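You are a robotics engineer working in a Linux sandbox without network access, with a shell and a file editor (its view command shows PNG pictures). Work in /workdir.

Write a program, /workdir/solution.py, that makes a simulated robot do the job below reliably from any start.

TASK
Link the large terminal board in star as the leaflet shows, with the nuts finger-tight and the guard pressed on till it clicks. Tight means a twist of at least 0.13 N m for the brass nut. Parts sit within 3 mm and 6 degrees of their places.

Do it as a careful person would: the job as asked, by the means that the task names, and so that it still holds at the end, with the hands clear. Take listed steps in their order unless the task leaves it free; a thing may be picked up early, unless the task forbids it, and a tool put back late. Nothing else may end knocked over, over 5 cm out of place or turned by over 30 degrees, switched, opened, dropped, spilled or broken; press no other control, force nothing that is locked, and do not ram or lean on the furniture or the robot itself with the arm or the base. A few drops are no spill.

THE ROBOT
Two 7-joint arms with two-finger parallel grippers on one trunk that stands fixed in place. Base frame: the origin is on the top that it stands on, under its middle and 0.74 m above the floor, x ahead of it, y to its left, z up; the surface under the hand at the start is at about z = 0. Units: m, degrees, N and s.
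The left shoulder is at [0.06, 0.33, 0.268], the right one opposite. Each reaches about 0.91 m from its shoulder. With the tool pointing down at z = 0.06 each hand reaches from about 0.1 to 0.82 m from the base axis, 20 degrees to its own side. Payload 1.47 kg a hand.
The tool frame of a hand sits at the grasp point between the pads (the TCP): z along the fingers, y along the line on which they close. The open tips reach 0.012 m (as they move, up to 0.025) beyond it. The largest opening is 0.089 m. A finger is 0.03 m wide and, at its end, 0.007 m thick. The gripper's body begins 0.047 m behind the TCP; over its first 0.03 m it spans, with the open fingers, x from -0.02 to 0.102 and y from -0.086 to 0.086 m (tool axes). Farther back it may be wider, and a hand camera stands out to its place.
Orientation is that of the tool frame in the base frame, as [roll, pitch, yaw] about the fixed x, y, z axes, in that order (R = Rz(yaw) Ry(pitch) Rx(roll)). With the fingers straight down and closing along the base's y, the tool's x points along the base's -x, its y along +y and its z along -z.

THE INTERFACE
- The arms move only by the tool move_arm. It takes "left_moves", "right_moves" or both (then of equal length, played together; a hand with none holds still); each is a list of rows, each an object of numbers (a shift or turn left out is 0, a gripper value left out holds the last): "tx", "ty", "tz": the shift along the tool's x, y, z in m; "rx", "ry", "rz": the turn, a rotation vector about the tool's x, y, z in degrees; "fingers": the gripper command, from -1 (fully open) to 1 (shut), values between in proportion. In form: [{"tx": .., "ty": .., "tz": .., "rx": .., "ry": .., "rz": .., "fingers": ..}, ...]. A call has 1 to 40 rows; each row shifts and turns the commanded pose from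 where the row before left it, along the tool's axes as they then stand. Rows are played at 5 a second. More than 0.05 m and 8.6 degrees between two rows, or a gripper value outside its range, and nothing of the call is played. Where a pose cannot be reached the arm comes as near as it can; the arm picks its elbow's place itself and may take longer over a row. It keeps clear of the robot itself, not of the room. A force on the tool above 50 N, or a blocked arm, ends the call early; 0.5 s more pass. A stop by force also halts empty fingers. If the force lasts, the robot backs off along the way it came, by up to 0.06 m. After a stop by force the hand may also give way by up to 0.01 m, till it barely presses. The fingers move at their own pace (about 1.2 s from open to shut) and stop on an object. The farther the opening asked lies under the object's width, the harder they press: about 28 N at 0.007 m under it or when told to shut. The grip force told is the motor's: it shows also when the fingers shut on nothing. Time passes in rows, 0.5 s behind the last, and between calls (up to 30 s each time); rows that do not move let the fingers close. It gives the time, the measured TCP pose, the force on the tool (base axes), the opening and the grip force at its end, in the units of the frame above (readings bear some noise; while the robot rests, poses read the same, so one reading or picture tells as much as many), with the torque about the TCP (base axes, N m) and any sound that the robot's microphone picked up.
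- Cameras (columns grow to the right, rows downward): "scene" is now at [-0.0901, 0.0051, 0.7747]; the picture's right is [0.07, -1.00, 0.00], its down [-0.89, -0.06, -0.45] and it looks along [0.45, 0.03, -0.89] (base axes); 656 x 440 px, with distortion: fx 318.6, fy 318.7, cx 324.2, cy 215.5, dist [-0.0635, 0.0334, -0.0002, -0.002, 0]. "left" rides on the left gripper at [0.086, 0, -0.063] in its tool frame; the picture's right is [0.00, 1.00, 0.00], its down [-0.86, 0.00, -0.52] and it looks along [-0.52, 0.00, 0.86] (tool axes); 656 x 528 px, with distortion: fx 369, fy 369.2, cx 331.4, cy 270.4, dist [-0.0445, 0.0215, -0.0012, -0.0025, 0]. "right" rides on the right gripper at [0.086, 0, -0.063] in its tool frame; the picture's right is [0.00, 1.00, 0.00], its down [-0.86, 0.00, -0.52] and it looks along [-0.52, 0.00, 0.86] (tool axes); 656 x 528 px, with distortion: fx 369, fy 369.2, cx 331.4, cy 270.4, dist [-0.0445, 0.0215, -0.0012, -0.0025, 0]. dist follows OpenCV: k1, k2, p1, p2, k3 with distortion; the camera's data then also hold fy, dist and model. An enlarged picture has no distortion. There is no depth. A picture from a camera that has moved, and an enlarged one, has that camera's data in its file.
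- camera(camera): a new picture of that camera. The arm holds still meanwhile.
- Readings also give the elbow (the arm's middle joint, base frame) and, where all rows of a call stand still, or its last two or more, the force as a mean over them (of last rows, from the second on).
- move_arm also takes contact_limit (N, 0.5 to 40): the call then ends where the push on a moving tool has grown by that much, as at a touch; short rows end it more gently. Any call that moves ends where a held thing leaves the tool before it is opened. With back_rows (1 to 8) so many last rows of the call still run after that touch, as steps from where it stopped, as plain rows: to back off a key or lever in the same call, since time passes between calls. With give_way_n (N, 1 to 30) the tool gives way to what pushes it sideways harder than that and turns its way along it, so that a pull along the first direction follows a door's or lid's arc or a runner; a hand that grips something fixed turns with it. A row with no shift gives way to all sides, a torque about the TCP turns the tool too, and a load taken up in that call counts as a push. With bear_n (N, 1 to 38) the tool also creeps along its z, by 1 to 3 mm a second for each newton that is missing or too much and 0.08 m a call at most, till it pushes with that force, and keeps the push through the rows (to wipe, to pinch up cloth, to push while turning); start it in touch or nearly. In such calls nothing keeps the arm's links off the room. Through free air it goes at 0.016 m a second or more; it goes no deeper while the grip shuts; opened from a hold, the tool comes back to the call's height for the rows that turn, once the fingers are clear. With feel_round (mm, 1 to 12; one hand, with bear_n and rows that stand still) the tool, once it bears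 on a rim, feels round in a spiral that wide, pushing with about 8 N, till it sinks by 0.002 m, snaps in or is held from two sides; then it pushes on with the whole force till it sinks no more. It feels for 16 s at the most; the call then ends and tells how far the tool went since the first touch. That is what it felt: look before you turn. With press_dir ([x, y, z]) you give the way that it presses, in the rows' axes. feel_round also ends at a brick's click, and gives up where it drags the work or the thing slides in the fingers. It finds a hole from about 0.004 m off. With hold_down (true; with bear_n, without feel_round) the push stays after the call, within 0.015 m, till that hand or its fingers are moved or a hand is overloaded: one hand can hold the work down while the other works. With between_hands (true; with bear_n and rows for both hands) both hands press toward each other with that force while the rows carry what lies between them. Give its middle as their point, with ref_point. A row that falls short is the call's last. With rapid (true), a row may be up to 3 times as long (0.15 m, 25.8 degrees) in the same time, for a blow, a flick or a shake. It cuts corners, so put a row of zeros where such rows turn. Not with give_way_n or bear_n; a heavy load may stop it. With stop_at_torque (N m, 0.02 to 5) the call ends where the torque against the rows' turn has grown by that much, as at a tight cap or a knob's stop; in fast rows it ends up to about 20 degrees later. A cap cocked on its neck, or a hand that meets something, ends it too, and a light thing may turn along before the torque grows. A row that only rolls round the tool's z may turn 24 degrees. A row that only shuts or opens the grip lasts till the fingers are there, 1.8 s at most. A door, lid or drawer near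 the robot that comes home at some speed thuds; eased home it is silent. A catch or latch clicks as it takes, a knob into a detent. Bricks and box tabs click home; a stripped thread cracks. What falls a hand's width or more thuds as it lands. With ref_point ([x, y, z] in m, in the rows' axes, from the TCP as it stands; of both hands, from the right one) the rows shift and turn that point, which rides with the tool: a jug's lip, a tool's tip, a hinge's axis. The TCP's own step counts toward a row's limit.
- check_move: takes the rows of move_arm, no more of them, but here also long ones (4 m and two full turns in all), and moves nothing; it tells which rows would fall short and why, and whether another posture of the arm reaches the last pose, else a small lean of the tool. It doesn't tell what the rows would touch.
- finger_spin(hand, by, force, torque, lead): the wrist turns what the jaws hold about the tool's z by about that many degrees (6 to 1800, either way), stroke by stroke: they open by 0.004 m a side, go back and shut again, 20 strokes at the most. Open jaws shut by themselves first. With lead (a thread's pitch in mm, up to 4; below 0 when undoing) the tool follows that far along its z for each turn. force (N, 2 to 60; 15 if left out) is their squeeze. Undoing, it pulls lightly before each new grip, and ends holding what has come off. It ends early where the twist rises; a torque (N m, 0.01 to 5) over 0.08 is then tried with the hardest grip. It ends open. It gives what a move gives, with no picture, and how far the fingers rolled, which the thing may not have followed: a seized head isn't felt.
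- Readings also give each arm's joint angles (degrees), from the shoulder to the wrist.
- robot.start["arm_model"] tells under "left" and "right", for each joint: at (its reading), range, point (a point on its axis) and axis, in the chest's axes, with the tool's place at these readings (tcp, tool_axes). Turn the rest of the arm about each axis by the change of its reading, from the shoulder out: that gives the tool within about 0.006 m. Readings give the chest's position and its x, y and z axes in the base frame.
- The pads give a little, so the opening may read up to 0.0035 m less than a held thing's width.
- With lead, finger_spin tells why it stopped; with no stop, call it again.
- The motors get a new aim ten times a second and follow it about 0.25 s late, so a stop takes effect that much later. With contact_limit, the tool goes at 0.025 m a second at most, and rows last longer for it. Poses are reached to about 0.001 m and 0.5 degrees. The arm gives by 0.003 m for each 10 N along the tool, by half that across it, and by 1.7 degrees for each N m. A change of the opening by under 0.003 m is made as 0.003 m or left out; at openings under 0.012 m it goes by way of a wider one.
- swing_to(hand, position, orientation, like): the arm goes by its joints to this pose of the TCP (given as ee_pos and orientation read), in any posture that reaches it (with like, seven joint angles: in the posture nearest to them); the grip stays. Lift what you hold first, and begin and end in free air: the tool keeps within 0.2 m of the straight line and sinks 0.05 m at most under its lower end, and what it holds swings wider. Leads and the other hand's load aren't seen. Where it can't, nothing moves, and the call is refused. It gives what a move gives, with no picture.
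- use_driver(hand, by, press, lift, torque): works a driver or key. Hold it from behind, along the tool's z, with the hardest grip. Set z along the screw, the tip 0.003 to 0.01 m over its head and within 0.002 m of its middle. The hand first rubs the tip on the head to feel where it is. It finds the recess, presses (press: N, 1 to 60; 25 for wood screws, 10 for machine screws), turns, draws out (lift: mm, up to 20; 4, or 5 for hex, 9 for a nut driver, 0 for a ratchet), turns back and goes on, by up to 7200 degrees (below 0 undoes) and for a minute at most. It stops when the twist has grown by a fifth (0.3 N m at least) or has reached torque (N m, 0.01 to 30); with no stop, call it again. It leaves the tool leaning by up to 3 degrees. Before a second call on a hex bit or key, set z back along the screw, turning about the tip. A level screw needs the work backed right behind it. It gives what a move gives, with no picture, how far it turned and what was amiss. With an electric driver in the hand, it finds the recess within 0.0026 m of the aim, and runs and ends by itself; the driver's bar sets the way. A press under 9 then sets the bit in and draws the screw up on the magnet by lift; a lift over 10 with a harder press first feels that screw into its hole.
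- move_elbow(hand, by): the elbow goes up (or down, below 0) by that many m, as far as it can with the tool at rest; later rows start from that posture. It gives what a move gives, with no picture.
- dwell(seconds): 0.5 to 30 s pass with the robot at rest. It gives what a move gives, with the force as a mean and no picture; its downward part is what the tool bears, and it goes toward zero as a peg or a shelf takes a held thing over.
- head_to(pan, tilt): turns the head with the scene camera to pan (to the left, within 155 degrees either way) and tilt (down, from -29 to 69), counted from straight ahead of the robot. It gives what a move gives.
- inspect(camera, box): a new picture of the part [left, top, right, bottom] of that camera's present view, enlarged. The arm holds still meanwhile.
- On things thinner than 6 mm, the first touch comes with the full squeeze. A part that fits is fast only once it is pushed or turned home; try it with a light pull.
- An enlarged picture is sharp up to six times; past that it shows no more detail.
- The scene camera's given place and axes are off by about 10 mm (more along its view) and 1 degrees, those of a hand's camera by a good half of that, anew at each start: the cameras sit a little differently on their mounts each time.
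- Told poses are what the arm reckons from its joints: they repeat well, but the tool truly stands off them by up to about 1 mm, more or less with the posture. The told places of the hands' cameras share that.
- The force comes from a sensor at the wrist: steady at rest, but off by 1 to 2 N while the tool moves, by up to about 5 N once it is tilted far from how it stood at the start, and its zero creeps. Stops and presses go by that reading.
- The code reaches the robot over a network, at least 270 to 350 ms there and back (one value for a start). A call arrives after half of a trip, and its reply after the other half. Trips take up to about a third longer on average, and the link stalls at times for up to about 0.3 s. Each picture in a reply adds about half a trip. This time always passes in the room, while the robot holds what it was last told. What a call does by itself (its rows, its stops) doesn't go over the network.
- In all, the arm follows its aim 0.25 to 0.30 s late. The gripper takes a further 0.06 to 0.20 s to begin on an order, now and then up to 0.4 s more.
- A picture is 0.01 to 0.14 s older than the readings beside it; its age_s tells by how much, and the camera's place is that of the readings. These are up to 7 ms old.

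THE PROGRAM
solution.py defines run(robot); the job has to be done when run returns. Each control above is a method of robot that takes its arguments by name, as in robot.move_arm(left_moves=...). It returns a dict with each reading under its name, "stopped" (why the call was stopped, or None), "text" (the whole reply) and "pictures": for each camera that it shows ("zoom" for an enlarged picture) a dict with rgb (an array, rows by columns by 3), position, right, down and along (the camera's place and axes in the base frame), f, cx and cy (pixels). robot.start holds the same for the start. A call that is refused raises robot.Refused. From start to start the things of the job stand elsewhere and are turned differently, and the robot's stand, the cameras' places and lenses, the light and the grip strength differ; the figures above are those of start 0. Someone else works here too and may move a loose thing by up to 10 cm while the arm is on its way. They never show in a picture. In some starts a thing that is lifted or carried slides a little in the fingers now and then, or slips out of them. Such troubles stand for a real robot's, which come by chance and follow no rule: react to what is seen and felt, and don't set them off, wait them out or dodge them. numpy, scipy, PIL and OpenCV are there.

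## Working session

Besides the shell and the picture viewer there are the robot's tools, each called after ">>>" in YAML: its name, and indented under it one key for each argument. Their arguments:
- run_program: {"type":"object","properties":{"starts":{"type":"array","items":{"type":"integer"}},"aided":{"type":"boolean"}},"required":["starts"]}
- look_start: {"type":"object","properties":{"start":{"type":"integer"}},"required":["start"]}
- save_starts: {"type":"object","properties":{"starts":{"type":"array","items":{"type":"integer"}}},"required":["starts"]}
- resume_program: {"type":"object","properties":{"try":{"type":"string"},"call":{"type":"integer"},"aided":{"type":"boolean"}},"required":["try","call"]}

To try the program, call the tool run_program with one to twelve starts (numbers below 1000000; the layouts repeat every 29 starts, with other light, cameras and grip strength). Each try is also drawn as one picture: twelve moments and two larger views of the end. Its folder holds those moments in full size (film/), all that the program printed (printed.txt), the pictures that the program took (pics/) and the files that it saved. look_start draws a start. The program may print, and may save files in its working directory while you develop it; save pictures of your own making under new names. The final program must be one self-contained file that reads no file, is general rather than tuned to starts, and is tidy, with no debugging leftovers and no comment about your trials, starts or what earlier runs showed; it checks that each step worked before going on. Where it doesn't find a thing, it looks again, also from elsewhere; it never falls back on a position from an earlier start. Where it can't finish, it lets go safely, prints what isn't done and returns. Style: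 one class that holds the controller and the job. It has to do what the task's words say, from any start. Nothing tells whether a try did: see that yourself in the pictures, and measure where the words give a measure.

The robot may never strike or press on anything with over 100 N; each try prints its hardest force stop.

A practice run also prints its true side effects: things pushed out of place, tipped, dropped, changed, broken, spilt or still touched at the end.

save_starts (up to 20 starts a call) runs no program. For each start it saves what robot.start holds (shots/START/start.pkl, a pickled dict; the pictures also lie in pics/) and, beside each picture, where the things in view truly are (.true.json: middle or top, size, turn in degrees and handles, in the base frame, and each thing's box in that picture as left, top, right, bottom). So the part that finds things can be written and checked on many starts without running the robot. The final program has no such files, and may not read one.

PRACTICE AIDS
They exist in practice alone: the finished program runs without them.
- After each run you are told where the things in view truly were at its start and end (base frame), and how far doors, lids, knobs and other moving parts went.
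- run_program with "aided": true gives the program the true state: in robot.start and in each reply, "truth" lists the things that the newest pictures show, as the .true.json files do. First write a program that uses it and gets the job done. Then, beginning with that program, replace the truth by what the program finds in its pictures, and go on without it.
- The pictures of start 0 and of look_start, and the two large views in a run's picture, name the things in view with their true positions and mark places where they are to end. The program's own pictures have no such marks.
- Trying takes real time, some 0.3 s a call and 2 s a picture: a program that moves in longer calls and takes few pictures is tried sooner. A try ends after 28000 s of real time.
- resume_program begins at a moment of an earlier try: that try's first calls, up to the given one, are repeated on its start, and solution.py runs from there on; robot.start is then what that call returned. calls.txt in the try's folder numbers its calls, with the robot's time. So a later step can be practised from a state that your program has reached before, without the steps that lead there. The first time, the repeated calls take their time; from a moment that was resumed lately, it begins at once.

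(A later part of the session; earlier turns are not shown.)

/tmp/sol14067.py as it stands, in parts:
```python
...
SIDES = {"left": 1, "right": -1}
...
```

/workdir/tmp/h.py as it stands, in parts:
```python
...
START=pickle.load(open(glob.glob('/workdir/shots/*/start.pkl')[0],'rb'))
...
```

```bash
cd /workdir && cp -r src src_v4 && sed -n 38,56p src/50_take.py; ls runs | tail -12; grep -n -E "^[<>]" runs/034_start278/log.txt | head -60 | cut -c1-220
```

```text
            placings = list(self.placings(kind, part, grip))
            covers = [placing[3] for placing in sorted(placings, key=lambda placing: placing[2])]
            for pose, up, cost, covered, grounded in placings:
                twist, wrist = self.twist(side, pose), self.polar(side, pose @ self.pose(z=250))[0]
                if covered < 0.4 * covers[0] or abs(twist) > 155 or wrist < 165:
                    continue
                cost += 30 * (1 - covered / max(covers)) + 1.5 * max(0, 212 - wrist) + abs(twist) / 25
                cost += abs(twist - self.twist(side, self.hand(side))) / 25
                cost += 45 * sum(np.linalg.norm((pose - other)[:3, 3]) < 20 and pose[:3, 1] @ other[:3, 1] > 0.9
                                 for _, other in self.failures)
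                for slack in (12, 5):
                    gap = grip["size"][1] + grip.get("spare", 0) + slack
                    fingers, body = self.clearance([self.pose(*h * up) @ pose for h in (0, 35, 70)], gap, solids)
                    risk = 5 * max(0, 6 - fingers) + 3 * max(0, 20 - body) + 2 * (12 - slack)
                    risk += (CRAMPED - 60 * min(fingers, body)) * (min(fingers, body) < 0.7)
                    rank = cost + risk - 60 * (grip["fits"] and cost + risk < CRAMPED)
                    out.append(dict(cost=cost + risk, rank=rank, pose=pose, up=up, grounded=grounded, gap=gap,
                                    grip=grip))
                    if fingers > 3:
033_start270
033_start271
033_start272
033_start273
034_start274
034_start275
034_start276
034_start277
034_start278
034_start279
034_start280
034_start281
7:< find_furniture = None board [352.  44.   0.   0.   0.   0.] mount  (2.2s)
18:< calibrate = None board [359.3  50.2  -0.   -0.1   0.    0. ] mount [-6.5  0.9  1.2  0.   0.1 -0.1] (0.7s)
32:< calibrate = None board [359.5  51.2  -0.   -0.1   0.    0. ] mount [ 1.7  3.3 -7.1 -0.2 -0.2 -0.2] (0.7s)
33:> fit link [22.5  0.  45.5 90.   0.   0. ]
34:> pick link [22.5  0.  50.5 90.   0.   0. ]
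40:< fix_scene = None mount [  0.5  -4.3 -22.8   0.6  -0.5   0.1] leaflet [575.5 -55.2 132.1  -3.   29.    0. ] (2.1s)
42:< match guard = [0.80, [ 409.6 -150.7   15.5   44.5    0.     0. ]] err [-0.4  1.3 -0.5] yaw -0.5 tilt 0 (0.2s)
44:< match barrier = [0.92, [ 294.  -207.3   30.    -0.3    0.     0. ]] err [-1.   0.7  0. ] yaw -0.3 tilt 0 (0.2s)
46:< match barrier = [0.92, [ 294.2 -151.1   30.    -0.4    0.     0. ]] err [-0.8  0.9  0. ] yaw -0.4 tilt 0 (0.2s)
48:< match nut = [0.88, [387.7 323.7   5.   35.2   0.    0. ]] err [-0.3  0.7  0. ] yaw -0.8 tilt 0 (0.1s)
50:< match nut = [0.86, [252.4 251.1   5.   50.5   0.    0. ]] err [0.4 2.1 0. ] yaw 0.5 tilt 0 (0.1s)
52:< match nut = [0.07, [295.  262.1   5.    6.8   0.    0. ]] err [43.  13.1  0. ] yaw 16.8 tilt 0 (0.2s)
54:< match nut = [0.03, [343.3 261.5   5.   -0.2   0.    0. ]] err [-44.7 -61.5   0. ] yaw 23.8 tilt 0 (0.1s)
56:< match nut = [0.07, [356.1 244.9   5.   -0.5   0.    0. ]] err [-31.9 -78.1   0. ] yaw 23.5 tilt 0 (0.1s)
58:< match nut = [0.76, [182.4  56.2   5.   18.2   0.    0. ]] err [-0.6  1.2  0. ] yaw 1.2 tilt 0 (0.1s)
64:< match link = [0.19, [294.5 263.9   1.5  13.5   0.    0. ]] err [-45.5   3.9 -16.5] yaw 13.5 tilt 0 (0.5s)
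68:< match link = [0.29, [293.5 261.2   1.5  10.2   0.    0. ]] err [-46.5   1.2 -16.5] yaw 10.2 tilt 0 (0.5s)
74:< match link = [0.13, [299.6 243.4  17.5   4.1   0.    0. ]] err [-40.4 -16.6  -0.5] yaw 4.1 tilt 0 (0.5s)
78:< match link = [0.10, [298.4 246.2  17.5   5.4   0.    0. ]] err [-41.6 -13.8  -0.5] yaw 5.4 tilt 0 (0.5s)
92:< match link = [0.28, [294.4 262.4   1.5  11.    0.    0. ]] err [-45.6   2.4 -16.5] yaw 11.0 tilt 0 (0.6s)
96:< match link = [0.15, [303.  244.2  17.5   3.6   0.    0. ]] err [-37.  -15.8  -0.5] yaw 3.6 tilt 0 (0.5s)
97:> study link [359.5  51.2  -0. ]
106:< study = None  q [0.34] (12.2s)
112:< fix_scene = None mount [  1.1  -3.9 -22.9   0.6  -0.5   0.1] leaflet [575.5 -55.2 132.1  -3.   29.    0. ] (2.3s)
114:< match guard = [0.80, [ 409.5 -150.7   15.5   44.4    0.     0. ]] err [-0.5  1.3 -0.5] yaw -0.6 tilt 0 (0.2s)
116:< match barrier = [0.94, [ 293.8 -207.2   30.    -0.3    0.     0. ]] err [-1.2  0.8  0. ] yaw -0.3 tilt 0 (0.2s)
118:< match barrier = [0.92, [ 294.1 -151.1   30.    -0.3    0.     0. ]] err [-0.9  0.9  0. ] yaw -0.3 tilt 0 (0.2s)
120:< match nut = [0.88, [387.7 323.8   5.   35.3   0.    0. ]] err [-0.3  0.8  0. ] yaw -0.7 tilt 0 (0.1s)
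122:< match nut = [0.87, [252.3 251.2   5.   50.4   0.    0. ]] err [0.3 2.2 0. ] yaw 0.4 tilt 0 (0.2s)
124:< match nut = [0.07, [295.  262.2   5.    5.    0.    0. ]] err [43.  13.2  0. ] yaw 15.0 tilt 0 (0.2s)
126:< match nut = [0.03, [344.1 261.2   5.   14.8   0.    0. ]] err [-43.9 -61.8   0. ] yaw -21.2 tilt 0 (0.2s)
128:< match nut = [0.09, [364.1 245.1   5.    3.4   0.    0. ]] err [-23.9 -77.9   0. ] yaw 27.4 tilt 0 (0.2s)
130:< match nut = [0.75, [182.3  56.2   5.   17.7   0.    0. ]] err [-0.7  1.2  0. ] yaw 0.7 tilt 0 (0.2s)
131:> study link [359.7 111.2  -0. ]
142:< study = None  q [0.42] (12.5s)
143:> study link [359.4  -8.8  -0. ]
152:< study = None  q [0.4] (11.4s)
155:> study link [309.5 257.2  17.5]
164:< study = None  q [] (11.6s)
187:< FAILED link no link is to be seen
188:> fit nut [22.5 45.  52.   0.   0.   0. ]
189:> pick nut [22.5 45.  61.   0.   0.   0. ]
190:< plan_grasp nut =  right cost 5 gap 29 grip 0 [ 182.3   56.2   27.  -162.3    0.     0. ] (3.5s)
194:< match nut = [0.92, [182.2  54.4   5.   17.    0.    0. ]] err [-0.8 -0.6  0. ] yaw 0.0 tilt 0 (0.2s)
195:< settle nut = [0.92, [182.2  54.4   5.   17.    0.    0. ]] err [-0.8 -0.6  0. ] yaw 0.0 tilt 0 (0.1s)
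196:< plan_grasp nut =  right cost 2 gap 29 grip 0 [ 182.2   54.4   27.  -163.     0.     0. ] (3.6s)
202:< take nut = True  (0.0s)
203:< pick = None  (7.5s)
204:> carry [22.5 45.  61.   0.   0.   0. ]
208:< carry = None  (0.1s)
209:> pick nut [22.5 45.  61.   0.   0.   0. ]
210:> study nut [382.6  97.2 112.2]
219:< study = None  q [0.4] (12.0s)
224:< fix_scene = None mount [  1.3  -3.9 -22.9   0.6  -0.6   0.2] leaflet [575.5 -55.2 132.1  -3.   29.    0. ] (2.2s)
226:< match guard = [0.81, [ 409.4 -150.7   15.5   44.5    0.     0. ]] err [-0.6  1.3 -0.5] yaw -0.5 tilt 0 (0.2s)
228:< match barrier = [0.94, [ 293.8 -207.2   30.    -0.3    0.     0. ]] err [-1.2  0.8  0. ] yaw -0.3 tilt 0 (0.2s)
230:< match barrier = [0.92, [ 294.1 -151.1   30.    -0.3    0.     0. ]] err [-0.9  0.9  0. ] yaw -0.3 tilt 0 (0.2s)
231:> study nut [303.5 267.2   5. ]
242:< study = None  q [0.35] (11.3s)
243:> study nut [349.5 267.2   5. ]
```

```bash
cd /workdir && grep -n -E "^[<>]|finger_spin" runs/034_start279/log.txt | cut -c1-200 | head -120; cat tmp/ev.py
```

```text
7:< find_furniture = None board [368. -80.   0.   0.   0.   0.] mount  (2.1s)
18:< calibrate = None board [ 360.2 -100.4    0.    -0.2    0.     0. ] mount [-5.1  1.2  6.6 -0.3 -0.1  0.3] (0.6s)
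32:< calibrate = None board [359.  -99.7   0.    0.1   0.    0. ] mount [-0.3 -2.6 -1.6  0.1  0.  -0.3] (0.8s)
33:> fit link [22.5  0.  45.5 90.   0.   0. ]
34:> pick link [22.5  0.  50.5 90.   0.   0. ]
40:< fix_scene = None mount [ 7.7  2.4 10.3 -0.1  0.7 -0.1] leaflet [649.2 -39.3 132.1  -9.   29.    0. ] (2.1s)
42:< match guard = [0.82, [ 471.5 -396.2   15.5   81.     0.     0. ]] err [-0.5 -0.2 -0.5] yaw -0.0 tilt 0 (0.3s)
44:< match link = [0.91, [338.5 110.6  17.5   0.1   0.    0. ]] err [-1.5  0.6 -0.5] yaw 0.1 tilt 0 (0.5s)
46:< match barrier = [0.89, [ 294.6 -358.3   30.    -0.2    0.     0. ]] err [-0.4 -0.3  0. ] yaw -0.2 tilt 0 (0.2s)
48:< match barrier = [0.89, [ 294.3 -302.2   30.    -0.2    0.     0. ]] err [-0.7 -0.2  0. ] yaw -0.2 tilt 0 (0.2s)
50:< match nut = [0.84, [425.3 217.4   5.   16.1   0.    0. ]] err [-1.7  0.4  0. ] yaw 1.1 tilt 0 (0.2s)
52:< match nut = [0.85, [484.6  36.6   5.   26.4   0.    0. ]] err [-1.4  0.6  0. ] yaw 0.4 tilt 0 (0.2s)
54:< match nut = [0.07, [361.2  88.2   5.   12.    0.    0. ]] err [-124.8   52.2    0. ] yaw -14.0 tilt 0 (0.2s)
56:< match nut = [0.07, [315.2 115.1   5.   59.1   0.    0. ]] err [-111.8 -101.9    0. ] yaw -15.9 tilt 0 (0.1s)
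58:< match nut = [0.07, [356.6 117.2   5.   72.3   0.    0. ]] err [-70.4 -99.8   0. ] yaw -2.7 tilt 0 (0.1s)
60:< match nut = [0.80, [206.3 -21.6   5.   31.7   0.    0. ]] err [-1.7  0.4  0. ] yaw -0.3 tilt 0 (0.2s)
63:< plan_grasp link =  left cost 16 gap 34 grip 0 [ 338.5  110.6   34.  -179.9    0.     0. ] (1.5s)
66:< match link = [0.88, [340.4 109.6  17.5  -0.1   0.    0. ]] err [ 0.4 -0.4 -0.5] yaw -0.1 tilt 0 (0.6s)
67:< settle link = [0.88, [340.4 109.6  17.5  -0.1   0.    0. ]] err [ 0.4 -0.4 -0.5] yaw -0.1 tilt 0 (0.2s)
68:< plan_grasp link =  left cost 15 gap 34 grip 0 [340.4 109.6  34.  179.9   0.    0. ] (1.5s)
74:< take link = True  (0.0s)
75:< pick = None  (8.4s)
76:> carry [22.5  0.  50.5 90.   0.   0. ]
79:< carry = [22.5  0.  50.5 90.   0.   0. ]  (0.1s)
80:> insert [22.5  0.  50.5 90.   0.   0. ]
82:< fix_board = None board [ 360.2 -100.2   -0.4   -0.2    0.     0. ] mount [-5.1  1.2  6.6 -0.3 -0.1  0.3] (0.0s)
83:< check_hold = None moved [ 0.  0.  0. -0.  0. -0.] err [ 0.4  0.1 -1.5] yaw 0.3 tilt 0 (1.4s)
87:< insert = True  (1.5s)
92:< fix_board = None board [ 360.3 -100.    -0.3   -0.2    0.     0. ] mount [-5.1  1.2  6.6 -0.3 -0.1  0.3] (0.0s)
93:< seen_at link = [ 0.3 -0.4  1.4  0.   0.6  0.3] q 0.58 (0.2s)
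94:< fit = None [('link', [0.383, -0.099, 0.046], -90.0, 0)] (10.2s)
95:> fit nut [22.5 45.  52.   0.   0.   0. ]
96:> pick nut [22.5 45.  61.   0.   0.   0. ]
97:< plan_grasp nut =  left cost 1 gap 29 grip 0 [206.3 -21.6  27.   91.7   0.    0. ] (3.3s)
101:< match nut = [0.87, [208.  -22.1   5.   31.5   0.    0. ]] err [-0.  -0.1  0. ] yaw -0.5 tilt 0 (0.2s)
102:< settle nut = [0.87, [208.  -22.1   5.   31.6   0.    0. ]] err [-0.  -0.1  0. ] yaw -0.4 tilt 0 (0.1s)
103:< plan_grasp nut =  left cost 1 gap 29 grip 0 [208.  -22.1  27.   91.5   0.    0. ] (3.3s)
109:< take nut = True  (0.0s)
110:< pick = None  (7.0s)
111:> carry [22.5 45.  61.   0.   0.   0. ]
115:< carry = None  (0.1s)
116:> pick nut [22.5 45.  61.   0.   0.   0. ]
117:> study nut [324.7 -43.9 112. ]
138:< study = [233.3 -30.8   8.7 -62.   -0.3 -89.8] err [ 0.3  0.2 -0.3] yaw -0.0 tilt 90 q [0.69, 0.92] (12.1s)
139:< plan_grasp nut =  left cost 80 gap 31.6 grip 2 [233.3 -30.8  27.7  28.    0.    0. ] (1.7s)
146:< take nut = True  (0.0s)
147:< pick = None  (13.9s)
148:> lay_down
149:< laying_route [ 530.   330.    27.  -150.3   56.    -0. ] [543.6 337.8  15.9  -5.   29.6 161.1] (6.5s)
155:< lay_down = None [] (6.5s)
156:> pick nut [22.5 45.  61.   0.   0.   0. ]
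157:> study nut [543.7 338.2  15.3]
198:< study = [539.8 336.5   5.5  58.4  -0.5   0.2] err [-0.2 -0.5  0.5] yaw -0.6 tilt 180 q [0.68, 0.93] (13.4s)
199:< plan_grasp nut =  left cost 3 gap 29 grip 0 [ 539.8  336.5   27.5 -121.6    0.     0. ] (0.6s)
206:< take nut = True  (0.0s)
207:< pick = None  (14.0s)
208:> carry [22.5 45.  61.   0.   0.   0. ]
211:< carry = [ 22.5  45.   61.  120.    0.    0. ]  (0.1s)
212:> insert [ 22.5  45.   61.  120.    0.    0. ]
214:< fix_board = None board [ 360.3 -100.1    0.1   -0.2    0.     0. ] mount [-5.1  1.2  6.6 -0.3 -0.1  0.3] (0.0s)
216:< check_hold = None moved [ 0. -0.  0. -0.  0. -0.] err [-0.2  0.3  0.3] yaw -0.3 tilt 179 (1.2s)
219:< insert = True  (1.3s)
221:> screw_home [22.5 45.  52.   0.   0.   0. ] [ 22.5  45.   61.  120.    0.    0. ]
224:  #196 t444 finger_spin l [1080.0] {'lead': 1.5, 'torque': 0.2} [382.7 -55.3  80.7 109.5   0.8   0.3] F [ 0.  -0.3  0.5] g26.2 ['fingers rolled: 910.0', 'strokes: 6']
226:  #198 t493 finger_spin l [625.0000000000001] {'lead': 1.5, 'torque': 0.2} [ 382.8  -54.2   78.6 -155.6   -0.1    1.4] F [-0.1 -0.4  0.8] g26.2 ['fingers rolled: 625.0', 'strokes: 5']
228:  #200 t523 finger_spin l [360.0] {'lead': 1.5, 'torque': 0.2} [ 382.   -54.5   78.  -155.7   -0.     1.5] F [ 0.  -0.2  0.3] g26.2 ['fingers rolled: 360.0', 'strokes: 4']
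230:  #202 t560 finger_spin l [360.0] {'lead': 1.5, 'torque': 0.2} [382.4 -54.9  74.7 -71.7  -2.4  -0. ] F [-0.4 -0.4  0.3] g26.2 ['fingers rolled: 316.0', 'strokes: 5', 'stopped: the twist at the wri
232:  #204 t572 finger_spin l [360.0] {'lead': 1.5, 'torque': 0.2} [382.5 -55.2  75.7 -75.2  -2.4   0. ] F [ 0.  -0.8  0.7] g26.2 ['fingers rolled: 1.0', 'strokes: 2', 'stopped: the twist at the wrist
233:< run_down = [-0.22, True]  (0.2s)
237:< fix_board = None board [ 360.2 -100.3    0.1   -0.2    0.     0. ] mount [-5.1  1.2  6.6 -0.3 -0.1  0.3] (0.0s)
239:< seen_at nut = [ 0.4 -0.3 -0.4 45.2 -0.1  0.2] q 0.71 (0.2s)
240:< screw_home = True  (0.4s)
241:< fit = None [('nut', [0.427, 0.217, 0.005], -45.0, 0), ('nut', [0.383, -0.055, 0.052], 45.0, 180), ('nut', [0.486, 0.036, 0.005], -94.0, 0)] (43.2s)
242:> fit nut [22.5  0.  52.   0.   0.   0. ]
243:> pick nut [22.5  0.  61.   0.   0.   0. ]
244:< plan_grasp nut =  left cost 6 gap 29 grip 0 [ 484.6   36.6   27.  -153.6    0.     0. ] (3.7s)
248:< match nut = [0.93, [486.5  35.6   5.   26.4   0.    0. ]] err [ 0.5 -0.4  0. ] yaw 0.4 tilt 0 (0.1s)
249:< settle nut = [0.93, [486.5  35.6   5.   26.4   0.    0. ]] err [ 0.5 -0.4  0. ] yaw 0.4 tilt 0 (0.1s)
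250:< plan_grasp nut =  left cost 2 gap 29 grip 0 [ 486.5   35.6   27.  -153.6    0.     0. ] (3.5s)
256:< take nut = True  (0.0s)
257:< pick = None  (7.5s)
258:> carry [22.5  0.  61.   0.   0.   0. ]
262:< carry = None  (0.1s)
263:> pick nut [22.5  0.  61.   0.   0.   0. ]
264:> study nut [392.4 -88.7 111.4]
301:< study = [410.  -65.6  41.4 -38.8  -0.    0.5] err [ 0.  -0.6  0.4] yaw 0.2 tilt 0 q [0.6, 0.93] (12.8s)
302:< plan_grasp nut =  left cost 68 gap 22 grip 0 [ 411.4  -65.    66.4 -158.8   15.     0. ] (10.6s)
309:< take nut = True  (0.0s)
310:< pick = None  (23.4s)
311:> carry [22.5  0.  61.   0.   0.   0. ]
314:< carry = [ 22.5   0.   61.  120.    0.    0. ]  (0.1s)
315:> insert [ 22.5   0.   61.  120.    0.    0. ]
317:< fix_board = None board [ 360.4 -100.2    0.2   -0.2    0.     0. ] mount [-5.1  1.2  6.6 -0.3 -0.1  0.3] (0.0s)
319:< check_hold = None moved [ 0.  0.  0. -0.  0.  0.] err [ 0.1 -0.4 -0.2] yaw -0.4 tilt 0 (1.3s)
322:< insert = True  (1.3s)
324:> screw_home [22.5  0.  52.   0.   0.   0. ] [ 22.5   0.   61.  120.    0.    0. ]
329:  #285 t762 finger_spin l [1080.0] {'lead': 1.5, 'torque': 0.2} [382.5 -99.6  82.2 119.7  -0.5   0.3] F [-0.3 -0.8  0.3] g26.2 ['fingers rolled: 900.0', 'strokes: 6']
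331:  #287 t812 finger_spin l [630.0] {'lead': 1.5, 'torque': 0.2} [ 382.4 -100.3   78.3 -150.5   -0.9   -1. ] F [ 0.3 -0.4  0. ] g26.2 ['fingers rolled: 630.0', 'strokes: 5']
333:  #289 t841 finger_spin l [360.0] {'lead': 1.5, 'torque': 0.2} [ 383.3 -100.5   77.3 -150.6   -0.9   -0.9] F [-0.1 -0.6  0.2] g26.2 ['fingers rolled: 360.0', 'strokes: 4']
335:  #291 t877 finger_spin l [360.0] {'lead': 1.5, 'torque': 0.2} [ 382.8 -100.2   74.7  -74.6    0.5   -1.1] F [-0.1 -0.7  0.4] g26.2 ['fingers rolled: 272.0', 'strokes: 5', 'stopped: the twist at t
337:  #293 t890 finger_spin l [360.0] {'lead': 1.5, 'torque': 0.2} [ 382.7 -100.4   75.7  -77.5    0.5   -0.9] F [ 0.2 -0.9  0.7] g26.2 ['fingers rolled: 1.0', 'strokes: 2', 'stopped: the twist at the
338:< run_down = [-0.01, True]  (0.2s)
342:< fix_board = None board [ 360.  -100.2    0.    -0.2    0.     0. ] mount [-5.1  1.2  6.6 -0.3 -0.1  0.3] (0.0s)
344:< seen_at nut = [ 0.3 -0.5 -0.5 42.5 -0.1  0.4] q 0.85 (0.2s)
345:< screw_home = True  (0.4s)
346:< fit = None [('nut', [0.427, 0.217, 0.005], -45.0, 0), ('nut', [0.382, -0.055, 0.052], 45.0, 180), ('nut', [0.382, -0.1, 0.052], 103.0, 0)] (32.9s)
347:> fit nut [ 22.5 -45.   52.    0.    0.    0. ]
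348:> pick nut [ 22.5 -45.   61.    0.    0.    0. ]
349:< plan_grasp nut =  left cost 6 gap 29 grip 0 [ 425.3  217.4   27.  -103.9    0.     0. ] (1.6s)
353:< match nut = [0.92, [427.5 216.2   5.   15.4   0.    0. ]] err [ 0.5 -0.8  0. ] yaw 0.4 tilt 0 (0.2s)
354:< settle nut = [0.92, [427.5 216.2   5.   15.4   0.    0. ]] err [ 0.5 -0.8  0. ] yaw 0.4 tilt 0 (0.1s)
355:< plan_grasp nut =  left cost 4 gap 29 grip 0 [ 427.5  216.2   27.  -164.6    0.     0. ] (1.5s)
359:< match nut = [0.93, [427.2 216.3   5.   15.4   0.    0. ]] err [ 0.2 -0.7  0. ] yaw 0.4 tilt 0 (0.2s)
360:< settle nut = [0.93, [427.2 216.3   5.   15.4   0.    0. ]] err [ 0.2 -0.7  0. ] yaw 0.4 tilt 0 (0.1s)
361:< plan_grasp nut =  left cost 1 gap 29 grip 0 [ 427.2  216.3   27.  -164.6    0.     0. ] (1.7s)
368:< take nut = False  (0.0s)
369:> study nut [427.2 216.3   5. ]
402:< study = [372.9 172.6   5.2  11.4  -0.4   0.3] err [-0.1 -0.4  0.2] yaw -0.6 tilt 0 q [0.66, 0.92] (13.7s)
403:< plan_grasp nut =  left cost 3 gap 29 grip 0 [ 372.9  172.6   27.2 -168.6    0.     0. ] (2.4s)
410:< take nut = True  (0.0s)
import sys,re
# usage: ev.py run [first] [n]: events of a log
L=open(f'/workdir/runs/{sys.argv[1]}/log.txt').read().split('\n')
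out=[f'{i}:'+re.sub(r'\s+',' ',l)[:190] for i,l in enumerate(L) if (re.match(r'[<>D]',l) and not re.search(r'fix_board|calibrate|match|> carry|> insert|< pick|> pick|> study|furnit|> press|> lay|< lay_',l)) or 'stopped in' in l and 'changed' not in l]
a=int(sys.argv[2]) if len(sys.argv)>2 else 0; n=int(sys.argv[3]) if len(sys.argv)>3 else 40
print('\n'.join(out[a:a+n])); print(len(out))
```

```bash
cd /workdir && sed -n 405,470p runs/034_start279/log.txt | cut -c1-260; ls runs/034_start278/pics | head -60 | tr '\n' ' '; sed -n 33,97p runs/034_start278/log.txt | cut -c1-160
```

```text
  #355 t984 move_arm l [1]  [ 373.6  172.   102.9 -168.8    0.1   -0.1] F [ 0.4 -0.5  0.3] g28.9 
  #356 t987 move_arm l [3] {'contact_limit': 8} [ 373.4  172.5   47.3 -168.8    0.1   -0.1] F [ 0.3 -0.5  0.5] g28.9 
  #357 t989 move_arm l [7] {'contact_limit': 8} [ 372.6  172.2   26.8 -168.3   -0.1    0.4] F [ 0.2 -0.7  0.1] g28.9 
  #358 t991 move_arm l [1]  [ 372.7  172.3   26.9 -168.3   -0.1    0.4] F [ 0.4 -0.8  0.4] g16.7 
  #359 t993 move_arm l [3] {'contact_limit': 20} [ 373.   172.8   49.3 -168.2    0.     0.4] F [ 0.3 -0.6  0.4] g16.7 
< take nut = True  (0.0s)
< pick = None  (21.7s)
> carry [ 22.5 -45.   61.    0.    0.    0. ]
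  #360 check: no left hand would fall short: row 2, 3 (row 2: joint 6 at its end (1 is at the shoulder); short by 0.009 m and 2.0 degrees; another posture of the arm r
  #361 check: no left hand would fall short: row 5, 6, 7 (row 5: joint 6 at its end (1 is at the shoulder); short by 0.01 m and 2.0 degrees; another posture of the arm
  #362 check: no left hand would fall short: row 2, 3, 4 (row 2: joint 5, 6 at its end (1 is at the shoulder); short by 0.131 m and 29.0 degrees; another posture of th
  #363 check: no left hand would fall short: row 4, 5, 6, 7 (row 4: joint 6 at its end (1 is at the shoulder); short by 0.078 m and 17.0 degrees; another posture of th
  #364 check: no left hand would fall short: row 2, 3 (row 2: joint 6 at its end (1 is at the shoulder); short by 0.006 m and 0.0 degrees; another posture of the arm r
  #365 check: no left hand would fall short: row 5, 6 (row 5: joint 6 at its end (1 is at the shoulder); short by 0.007 m and 0.0 degrees; another posture of the arm r
  #366 check: no left hand would fall short: row 2, 3 (row 2: joint 5, 6 at its end (1 is at the shoulder); short by 0.134 m and 5.0 degrees; another posture of the ar
  #367 check: no left hand would fall short: row 4, 5, 6 (row 4: joint 6 at its end (1 is at the shoulder); short by 0.079 m and 3.0 degrees; another posture of the ar
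  #368 check: no left hand would fall short: row 3, 4, 5 (row 3: joint 6, 7 at its end (1 is at the shoulder); short by 0.075 m and 31.0 degrees; another posture of th
  #369 check: no left hand would fall short: row 4, 5, 6, 7 (row 4: joint 6, 7 at its end (1 is at the shoulder); short by 0.003 m and 1.0 degrees; another posture of 
  #370 check: no left hand would fall short: row 3, 4, 5 (row 3: joint 6, 7 at its end (1 is at the shoulder); short by 0.151 m and 63.0 degrees; another posture of th
  #371 check: no left hand would fall short: row 3, 4, 5, 6, 7 (row 3: joint 6, 7 at its end (1 is at the shoulder); short by 0.006 m and 2.0 degrees; another posture 
  #372 check: no left hand would fall short: row 2, 3 (row 2: the arm is stretched; short by 0.004 m and 1.0 degrees; another posture of the arm reaches the last pose)
  #374 t1001 move_arm l [4]  [ 388.2  125.7  111.5 -160.3    0.     0. ] F [ 0.  -0.5  0.3] g31.2 ['heard: thud']
  #375 t1002 move_arm l [1]  [ 388.4  125.9  111.2 -160.3    0.     0. ] F [ 0.2 -0.6  0.3] g0.0 
DROPPED nut 2
< carry = None  (0.9s)
> pick nut [ 22.5 -45.   61.    0.    0.    0. ]
> study nut [388.4 125.9 111.2]
  #377 t1006 move_arm l [14]  [381.4 155.1 150.1 -76.8  -0.1   0.2] F [ 0.1 -0.7  0.3] g88.5 
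  #378 camera {'camera': 'left'}
  #380 t1011 move_arm l [14]  [ 418.   132.2  150.5 -166.8   -0.3   -0. ] F [ 0.3 -0.6  0.7] g88.5 
  #381 camera {'camera': 'left'}
  #383 t1016 move_arm l [14]  [395.   96.7 149.7 103.1   0.    0.1] F [ 0.6 -0.9  0.8] g88.5 
  #384 camera {'camera': 'left'}
  #385 check: no left hand would fall short: row 2, 3, 4 (row 2: joint 6, 7 at its end (1 is at the shoulder); short by 0.014 m and 30.0 degrees; another posture of th
  #386 check: no left hand would fall short: row 2, 3, 4, 5, 6 (row 2: joint 6, 7 at its end (1 is at the shoulder); short by 0.003 m and 8.0 degrees; another posture 
  #387 check: no left hand would fall short: row 1, 2, 3, 4 (row 1: joint 6, 7 at its end (1 is at the shoulder); short by 0.06 m and 0.0 degrees; another posture of t
  #388 check: no left hand would fall short: row 1, 2, 3, 4, 5, 6 (row 1: joint 6, 7 at its end (1 is at the shoulder); short by 0.06 m and 0.0 degrees; another postur
  #389 check: no left hand would fall short: row 2, 3 (row 2: joint 6, 7 at its end (1 is at the shoulder); short by 0.014 m and 29.0 degrees; another posture of the a
  #390 check: no left hand would fall short: row 3, 4, 5, 6 (row 3: joint 6, 7 at its end (1 is at the shoulder); short by 0.001 m and 7.0 degrees; another posture of 
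  #391 check: no left hand would fall short: row 1, 2, 3 (row 1: joint 6, 7 at its end (1 is at the shoulder); short by 0.06 m and 0.0 degrees; another posture of the 
  #392 check: no left hand would fall short: row 1, 2, 3, 4, 5, 6 (row 1: joint 6, 7 at its end (1 is at the shoulder); short by 0.06 m and 0.0 degrees; another postur
  #394 t1022 move_arm l [8]  [413.8 110.7 150.3 148.   -0.1  -0.2] F [ 0.4 -0.7  0.9] g88.5 
  #395 camera {'camera': 'left'}
  #396 check: no left hand would fall short: row 2, 3, 4 (row 2: joint 6, 7 at its end (1 is at the shoulder); short by 0.002 m and 5.0 degrees; another posture of the
  #397 check: no left hand would fall short: row 3, 4, 5, 6 (row 3: joint 6, 7 at its end (1 is at the shoulder); short by 0.002 m and 5.0 degrees; another posture of 
  #398 check: no left hand would fall short: row 2, 3, 4 (row 2: joint 6, 7 at its end (1 is at the shoulder); short by 0.02 m and 33.0 degrees; another posture of the
  #399 check: no left hand would fall short: row 3, 4, 5, 6 (row 3: joint 6, 7 at its end (1 is at the shoulder); short by 0.02 m and 33.0 degrees; another posture of 
  #401 t1040 move_arm l [8]  [387.3 132.6 149.2 107.8   0.2  -0.1] F [ 0.6 -1.   0.4] g88.5 
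  #402 camera {'camera': 'left'}
  #403 inspect {'camera': 'left', 'box': [285, 222, 395, 310]}
  #405 t1045 move_arm l [14]  [ 411.2  177.1  150.5 -162.3    0.1   -0.2] F [ 0.3 -0.9  0.3] g88.5 
  #406 camera {'camera': 'left'}
  #407 inspect {'camera': 'left', 'box': [286, 222, 396, 310]}
  #409 t1050 move_arm l [14]  [366.6 199.2 150.7 -72.4   0.    0.1] F [ 0.2 -0.6  0.9] g88.5 
  #410 camera {'camera': 'left'}
  #411 inspect {'camera': 'left', 'box': [285, 219, 394, 307]}
  #413 t1054 move_arm l [8]  [ 393.7  196.6  149.6 -117.6   -0.4   -0.2] F [ 0.5 -1.1  0.2] g88.5 
  #414 camera {'camera': 'left'}
  #415 inspect {'camera': 'left', 'box': [285, 219, 395, 307]}
< study = [377.1 166.3   5.3  70.6  -0.4  -0. ] err [0.1 0.3 0.3] yaw -0.4 tilt 0 q [0.65, 0.92] (14.0s)
< plan_grasp nut =  left cost 7 gap 29 grip 0 [ 377.1  166.3   27.3 -109.4    0.     0. ] (3.0s)
  #417 t1061 move_arm l [5]  [ 395.   160.2  102.1 -109.3    0.1   -0. ] F [ 0.1 -0.6  0.5] g88.5 
  #418 t1063 move_arm l [1]  [ 377.9  166.5  102.5 -109.3    0.2    0.2] F [ 0.8 -0.7  0.5] g29.3 
  #419 t1066 move_arm l [3] {'contact_limit': 8} [ 376.9  166.    47.6 -109.4   -0.1   -0.1] F [ 0.3 -0.8  0.2] g29.3 
  #420 t1068 move_arm l [6] {'contact_limit': 8} [ 377.2  166.    27.5 -109.3   -0.1   -0.1] F [ 0.8 -0.4  0.3] g29.3 
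  #421 t1070 move_arm l [1]  [ 377.2  166.2   27.6 -109.3   -0.1   -0.1] F [ 0.6 -0.5  0.5] g16.7 
000_left.json 000_left.png 000_right.json 000_right.png 000_scene.json 000_scene.png 008_scene.json 008_scene.png 015_left.json 015_left.png 019_left.json 019_left.png 023_left.json 023_left.png 026_left.json 026_left.png 038_right.json 038_right.png 042_right.json 042_right.png 046_right.json 046_right.png 049_right.json 049_right.png 055_scene.json 055_scene.png 056_zoom.json 056_zoom.png 057_zoom.json 057_zoom.png 058_zoom.json 058_zoom.png 059_zoom.json 059_zoom.png 060_zoom.json 060_zoom.png 061_zoom.json 061_zoom.png 063_zoom.json 063_zoom.png 064_zoom.json 064_zoom.png 065_zoom.json 065_zoom.png 066_zoom.json 066_zoom.png 073_left.json 073_left.png 074_zoom.json 074_zoom.png 077_left.json 077_left.png 078_zoom.json 078_zoom.png 082_left.json 082_left.png 086_left.json 086_left.png 087_zoom.json 087_zoom.png > fit link [22.5  0.  45.5 90.   0.   0. ]
> pick link [22.5  0.  50.5 90.   0.   0. ]
  #38 t99 move_arm r [1]  [ 334.5   10.6  150.9 -168.9    0.     0.3] F [-0.2  0.3  0.3] g88.9 
  #39 t106 move_arm r [26]  [ 126.6 -602.8  357.1  103.9   -0.4   -0. ] F [-0.1  0.   0.2] g88.9 
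  #40 t109 swing_to r []  [ 159.2 -727.7  360.7  104.    -0.1   -0.1] F [-0.4  0.1  0.3] g88.9 
  #41 camera {'camera': 'scene'}
  #42 inspect {'camera': 'scene', 'box': [265, 174, 379, 251]}
< fix_scene = None mount [  0.5  -4.3 -22.8   0.6  -0.5   0.1] leaflet [575.5 -55.2 132.1  -3.   29.    0. ] (2.1s)
  #43 inspect {'camera': 'scene', 'box': [335, 156, 459, 239]}
< match guard = [0.80, [ 409.6 -150.7   15.5   44.5    0.     0. ]] err [-0.4  1.3 -0.5] yaw -0.5 tilt 0 (0.2s)
  #44 inspect {'camera': 'scene', 'box': [369, 196, 479, 270]}
< match barrier = [0.92, [ 294.  -207.3   30.    -0.3    0.     0. ]] err [-1.   0.7  0. ] yaw -0.3 tilt 0 (0.2s)
  #45 inspect {'camera': 'scene', 'box': [347, 196, 456, 269]}
< match barrier = [0.92, [ 294.2 -151.1   30.    -0.4    0.     0. ]] err [-0.8  0.9  0. ] yaw -0.4 tilt 0 (0.2s)
  #46 inspect {'camera': 'scene', 'box': [169, 159, 279, 233]}
< match nut = [0.88, [387.7 323.7   5.   35.2   0.    0. ]] err [-0.3  0.7  0. ] yaw -0.8 tilt 0 (0.1s)
  #47 inspect {'camera': 'scene', 'box': [186, 205, 296, 279]}
< match nut = [0.86, [252.4 251.1   5.   50.5   0.    0. ]] err [0.4 2.1 0. ] yaw 0.5 tilt 0 (0.1s)
  #48 inspect {'camera': 'scene', 'box': [185, 189, 294, 262]}
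< match nut = [0.07, [295.  262.1   5.    6.8   0.    0. ]] err [43.  13.1  0. ] yaw 16.8 tilt 0 (0.2s)
  #49 inspect {'camera': 'scene', 'box': [188, 174, 297, 247]}
< match nut = [0.03, [343.3 261.5   5.   -0.2   0.    0. ]] err [-44.7 -61.5   0. ] yaw 23.8 tilt 0 (0.1s)
  #50 inspect {'camera': 'scene', 'box': [194, 170, 304, 243]}
< match nut = [0.07, [356.1 244.9   5.   -0.5   0.    0. ]] err [-31.9 -78.1   0. ] yaw 23.5 tilt 0 (0.1s)
  #51 inspect {'camera': 'scene', 'box': [259, 236, 369, 310]}
< match nut = [0.76, [182.4  56.2   5.   18.2   0.    0. ]] err [-0.6  1.2  0. ] yaw 1.2 tilt 0 (0.1s)
  #52 t123 swing_to l []  [ 127.5  602.1  360.  -103.8   -0.1    0.1] F [ 0.   0.1 -0.1] g88.9 
  #53 t128 move_arm l [19]  [312.1 210.7 358.8 155.   -0.1  -0.5] F [0.  0.2 0. ] g88.9 
  #55 t131 move_arm l [8]  [298.8  50.4 281.  130.5   0.3   0.4] F [0.3 0.  0.1] g88.9 
  #56 camera {'camera': 'left'}
  #57 inspect {'camera': 'left', 'box': [88, 208, 327, 400]}
< match link = [0.19, [294.5 263.9   1.5  13.5   0.    0. ]] err [-45.5   3.9 -16.5] yaw 13.5 tilt 0 (0.5s)
  #59 t136 move_arm l [10]  [ 299.8   52.   280.3 -169.4   -0.2    0.1] F [0.1 0.  0. ] g88.9 
  #60 camera {'camera': 'left'}
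  #61 inspect {'camera': 'left', 'box': [0, 0, 328, 264]}
< match link = [0.29, [293.5 261.2   1.5  10.2   0.    0. ]] err [-46.5   1.2 -16.5] yaw 10.2 tilt 0 (0.5s)
  #63 t141 move_arm l [10]  [ 299.2   50.6  280.2 -109.1    0.5    0. ] F [0.1 0.2 0.2] g88.9 
  #64 camera {'camera': 'left'}
  #66 t148 move_arm l [25]  [299.6  51.1 280.   70.7   0.4  -0. ] F [ 0.2  0.  -0.4] g88.9 
  #67 camera {'camera': 'left'}
  #68 inspect {'camera': 'left', 'box': [252, 242, 480, 425]}
< match link = [0.13, [299.6 243.4  17.5   4.1   0.    0. ]] err [-40.4 -16.6  -0.5] yaw 4.1 tilt 0 (0.5s)
  #70 t153 move_arm l [10]  [299.7  50.8 280.   10.5   0.1   0.1] F [-0.1  0.   0. ] g88.9 
  #71 camera {'camera': 'left'}
  #72 inspect {'camera': 'left', 'box': [387, 122, 656, 338]}
< match link = [0.10, [298.4 246.2  17.5   5.4   0.    0. ]] err [-41.6 -13.8  -0.5] yaw 5.4 tilt 0 (0.5s)
  #73 t164 move_arm l [40]  [ 127.1  601.9  360.6 -104.1    0.1    0.5] F [-0.3 -0.3 -0.1] g88.9 
  #74 t168 swing_to l []  [ 159.3  727.2  360.4 -103.9    0.     0. ] F [ 0.  -0.2  0.3] g88.9 
  #75 t172 swing_to r []  [ 127.9 -601.7  360.2  103.8   -0.1    0.1] F [0.2 0.2 0.5] g88.9 
  #76 t177 move_arm r [19]  [ 312.8 -210.6  359.6 -155.     0.     0.1] F [-0.2  0.2  0.3] g88.9 
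  #78 t181 move_arm r [10]  [ 298.4   50.9  280.1 -122.     0.1   -0.2] F [-0.3  0.2  0.1] g88.9 
  #79 camera {'camera': 'right'}
  #81 t185 move_arm r [10]  [299.1  51.5 280.4 -62.1  -0.2   0. ] F [-0.4  0.2  0.3] g88.9 
  #82 camera {'camera': 'right'}
  #84 t189 move_arm r [10]  [299.9  51.3 279.6  -2.2  -0.2   0.1] F [-0.3  0.2  0.4] g88.9 
  #85 camera {'camera': 'right'}
  #87 t196 move_arm r [25]  [300.   51.3 279.1 178.   -0.1   0.1] F [-0.2  0.4  0.1] g88.9 
  #88 camera {'camera': 'right'}
  #89 inspect {'camera': 'right', 'box': [0, 30, 295, 268]}
< match link = [0.28, [294.4 262.4   1.5  11.    0.    0. ]] err [-45.6   2.4 -16.5] yaw 11.0 tilt 0 (0.6s)
  #91 t201 move_arm r [10]  [299.6  51.8 280.  118.    0.1   0. ] F [-0.4  0.3  0.2] g88.9 
  #92 camera {'camera': 'right'}
  #93 inspect {'camera': 'right', 'box': [127, 219, 356, 403]}
< match link = [0.15, [303.  244.2  17.5   3.6   0.    0. ]] err [-37.  -15.8  -0.5] yaw 3.6 tilt 0 (0.5s)
> study link [359.5  51.2  -0. ]
```

```bash
cd /workdir && python3 - <<'E'
import cv2,numpy as np
d='runs/034_start278/pics/'
a=cv2.imread(d+'055_scene.png')[130:330,130:400]; a=cv2.resize(a,(656,486),interpolation=cv2.INTER_CUBIC)
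b=cv2.resize(cv2.imread(d+'074_zoom.png'),(656,486)); c=cv2.resize(cv2.imread(d+'087_zoom.png'),(656,486)); e=cv2.resize(cv2.imread(d+'064_zoom.png'),(656,486))
cv2.imwrite('tmp/o.png',np.vstack([np.hstack([a,b]),np.hstack([c,e])]))
E
```

```text
(no output)
```

View /workdir/tmp/o.png

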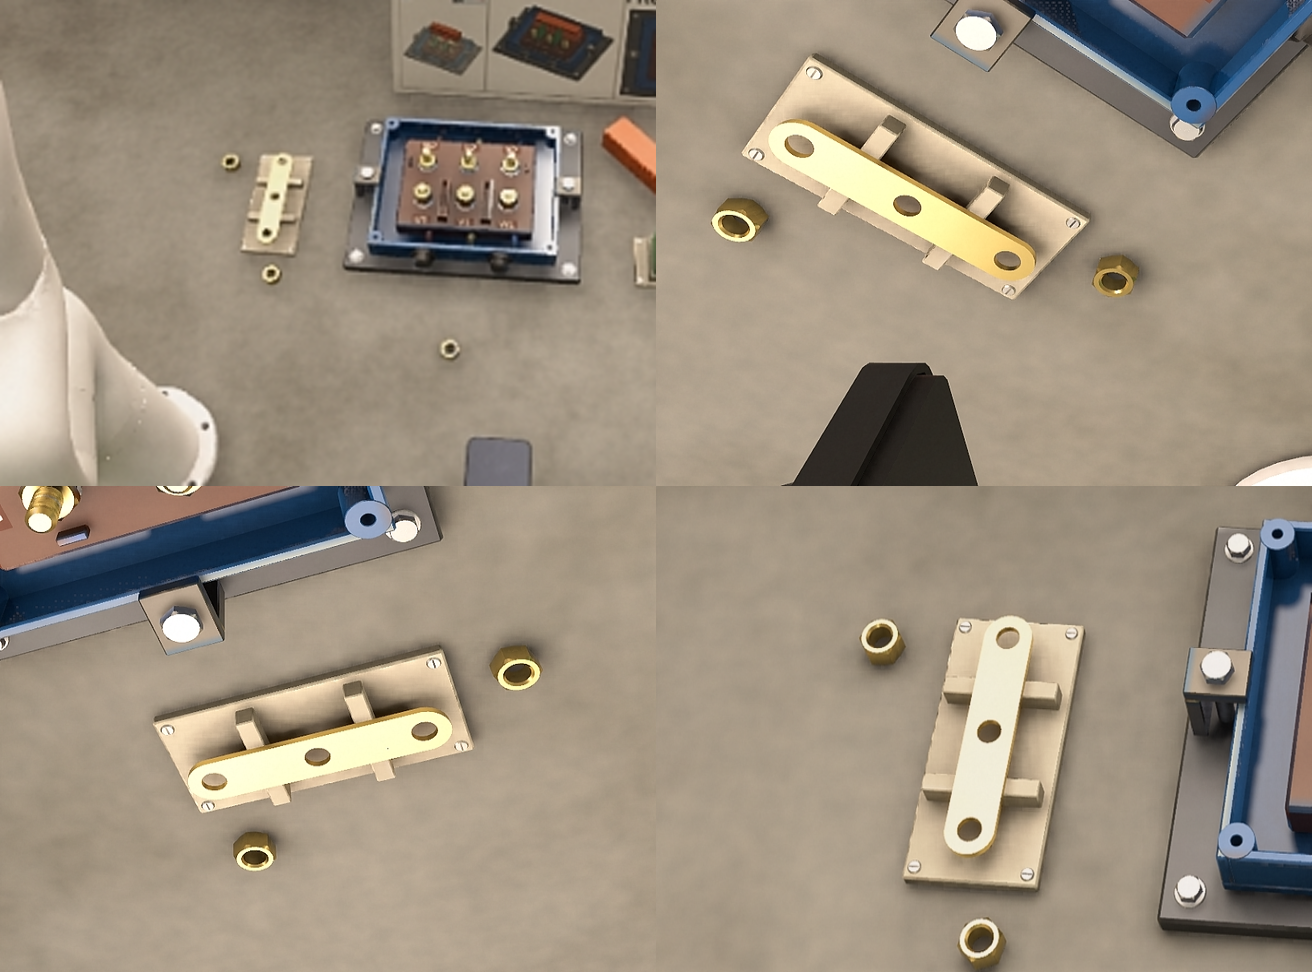

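```bash
cd /workdir && python3 - <<'E'
exec(open('/workdir/tmp/h.py').read())
for s in SIDES:
    m=START['arm_model'][s]; print(s,{k:m[k] for k in ('at','range')}); print(np.array(m['axis']).round(2).tolist()); print((np.array(m['point'])*1000).round(0).tolist())
E
ls runs/034_start279; sed -n 350,362p runs/034_start279/calls.txt | cut -c1-250; grep -c "joint 6" runs/03[2-4]*/log.txt | grep -v ":0"; grep -rl move_elbow tmp src* 2>/dev/null | head
```

```text
left {'at': [27.75, 5.37, 10.11, 92.42, -0.94, 82.28, -142.07], 'range': [[-175.0, 175.0], [-116.0, 118.0], [-175.0, 175.0], [-3.0, 181.0], [-175.0, 175.0], [-95.0, 178.0], [-175.0, 175.0]]}
[[0.0, 0.0, -1.0], [0.47, 0.88, 0.0], [-0.08, 0.04, -1.0], [0.61, 0.79, -0.02], [-0.78, 0.61, 0.13], [0.62, 0.79, -0.0], [-0.0, 0.0, 1.0]]
[[60.0, 330.0, 0.0], [60.0, 330.0, 0.0], [84.0, 317.0, 292.0], [126.0, 285.0, 287.0], [402.0, 71.0, 318.0], [402.0, 71.0, 318.0], [462.0, 24.0, 221.0]]
right {'at': [-77.29, -15.1, -1.75, 113.28, -0.47, 81.79, 101.07], 'range': [[-175.0, 175.0], [-116.0, 118.0], [-175.0, 175.0], [-3.0, 181.0], [-175.0, 175.0], [-95.0, 178.0], [-175.0, 175.0]]}
[[0.0, 0.0, 1.0], [0.98, 0.22, 0.0], [-0.06, 0.25, 0.97], [0.98, 0.19, 0.01], [0.19, -0.97, -0.14], [0.98, 0.19, -0.0], [-0.0, -0.0, -1.0]]
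[[60.0, -330.0, 0.0], [60.0, -330.0, 0.0], [43.0, -256.0, 283.0], [53.0, -305.0, 297.0], [120.0, -649.0, 325.0], [120.0, -649.0, 325.0], [134.0, -724.0, 228.0]]
calls.txt
film
film.png
log.txt
pics
printed.txt
solution.py
350 974.6 s move_arm
351 974.9 s camera
352 975.5 s inspect
353 979.0 s check_move
354 981.9 s move_arm
355 983.5 s move_arm
356 986.8 s move_arm
357 989.1 s move_arm
358 990.8 s move_arm
359 992.8 s move_arm
360 993.3 s check_move
361 993.7 s check_move
362 994.1 s check_move
runs/034_start277/log.txt:116
runs/034_start279/log.txt:92
src/exp_reach.py
src_v1/exp_reach.py
src_v2/exp_reach.py
src_v3/exp_reach.py
src_v4/exp_reach.py
```

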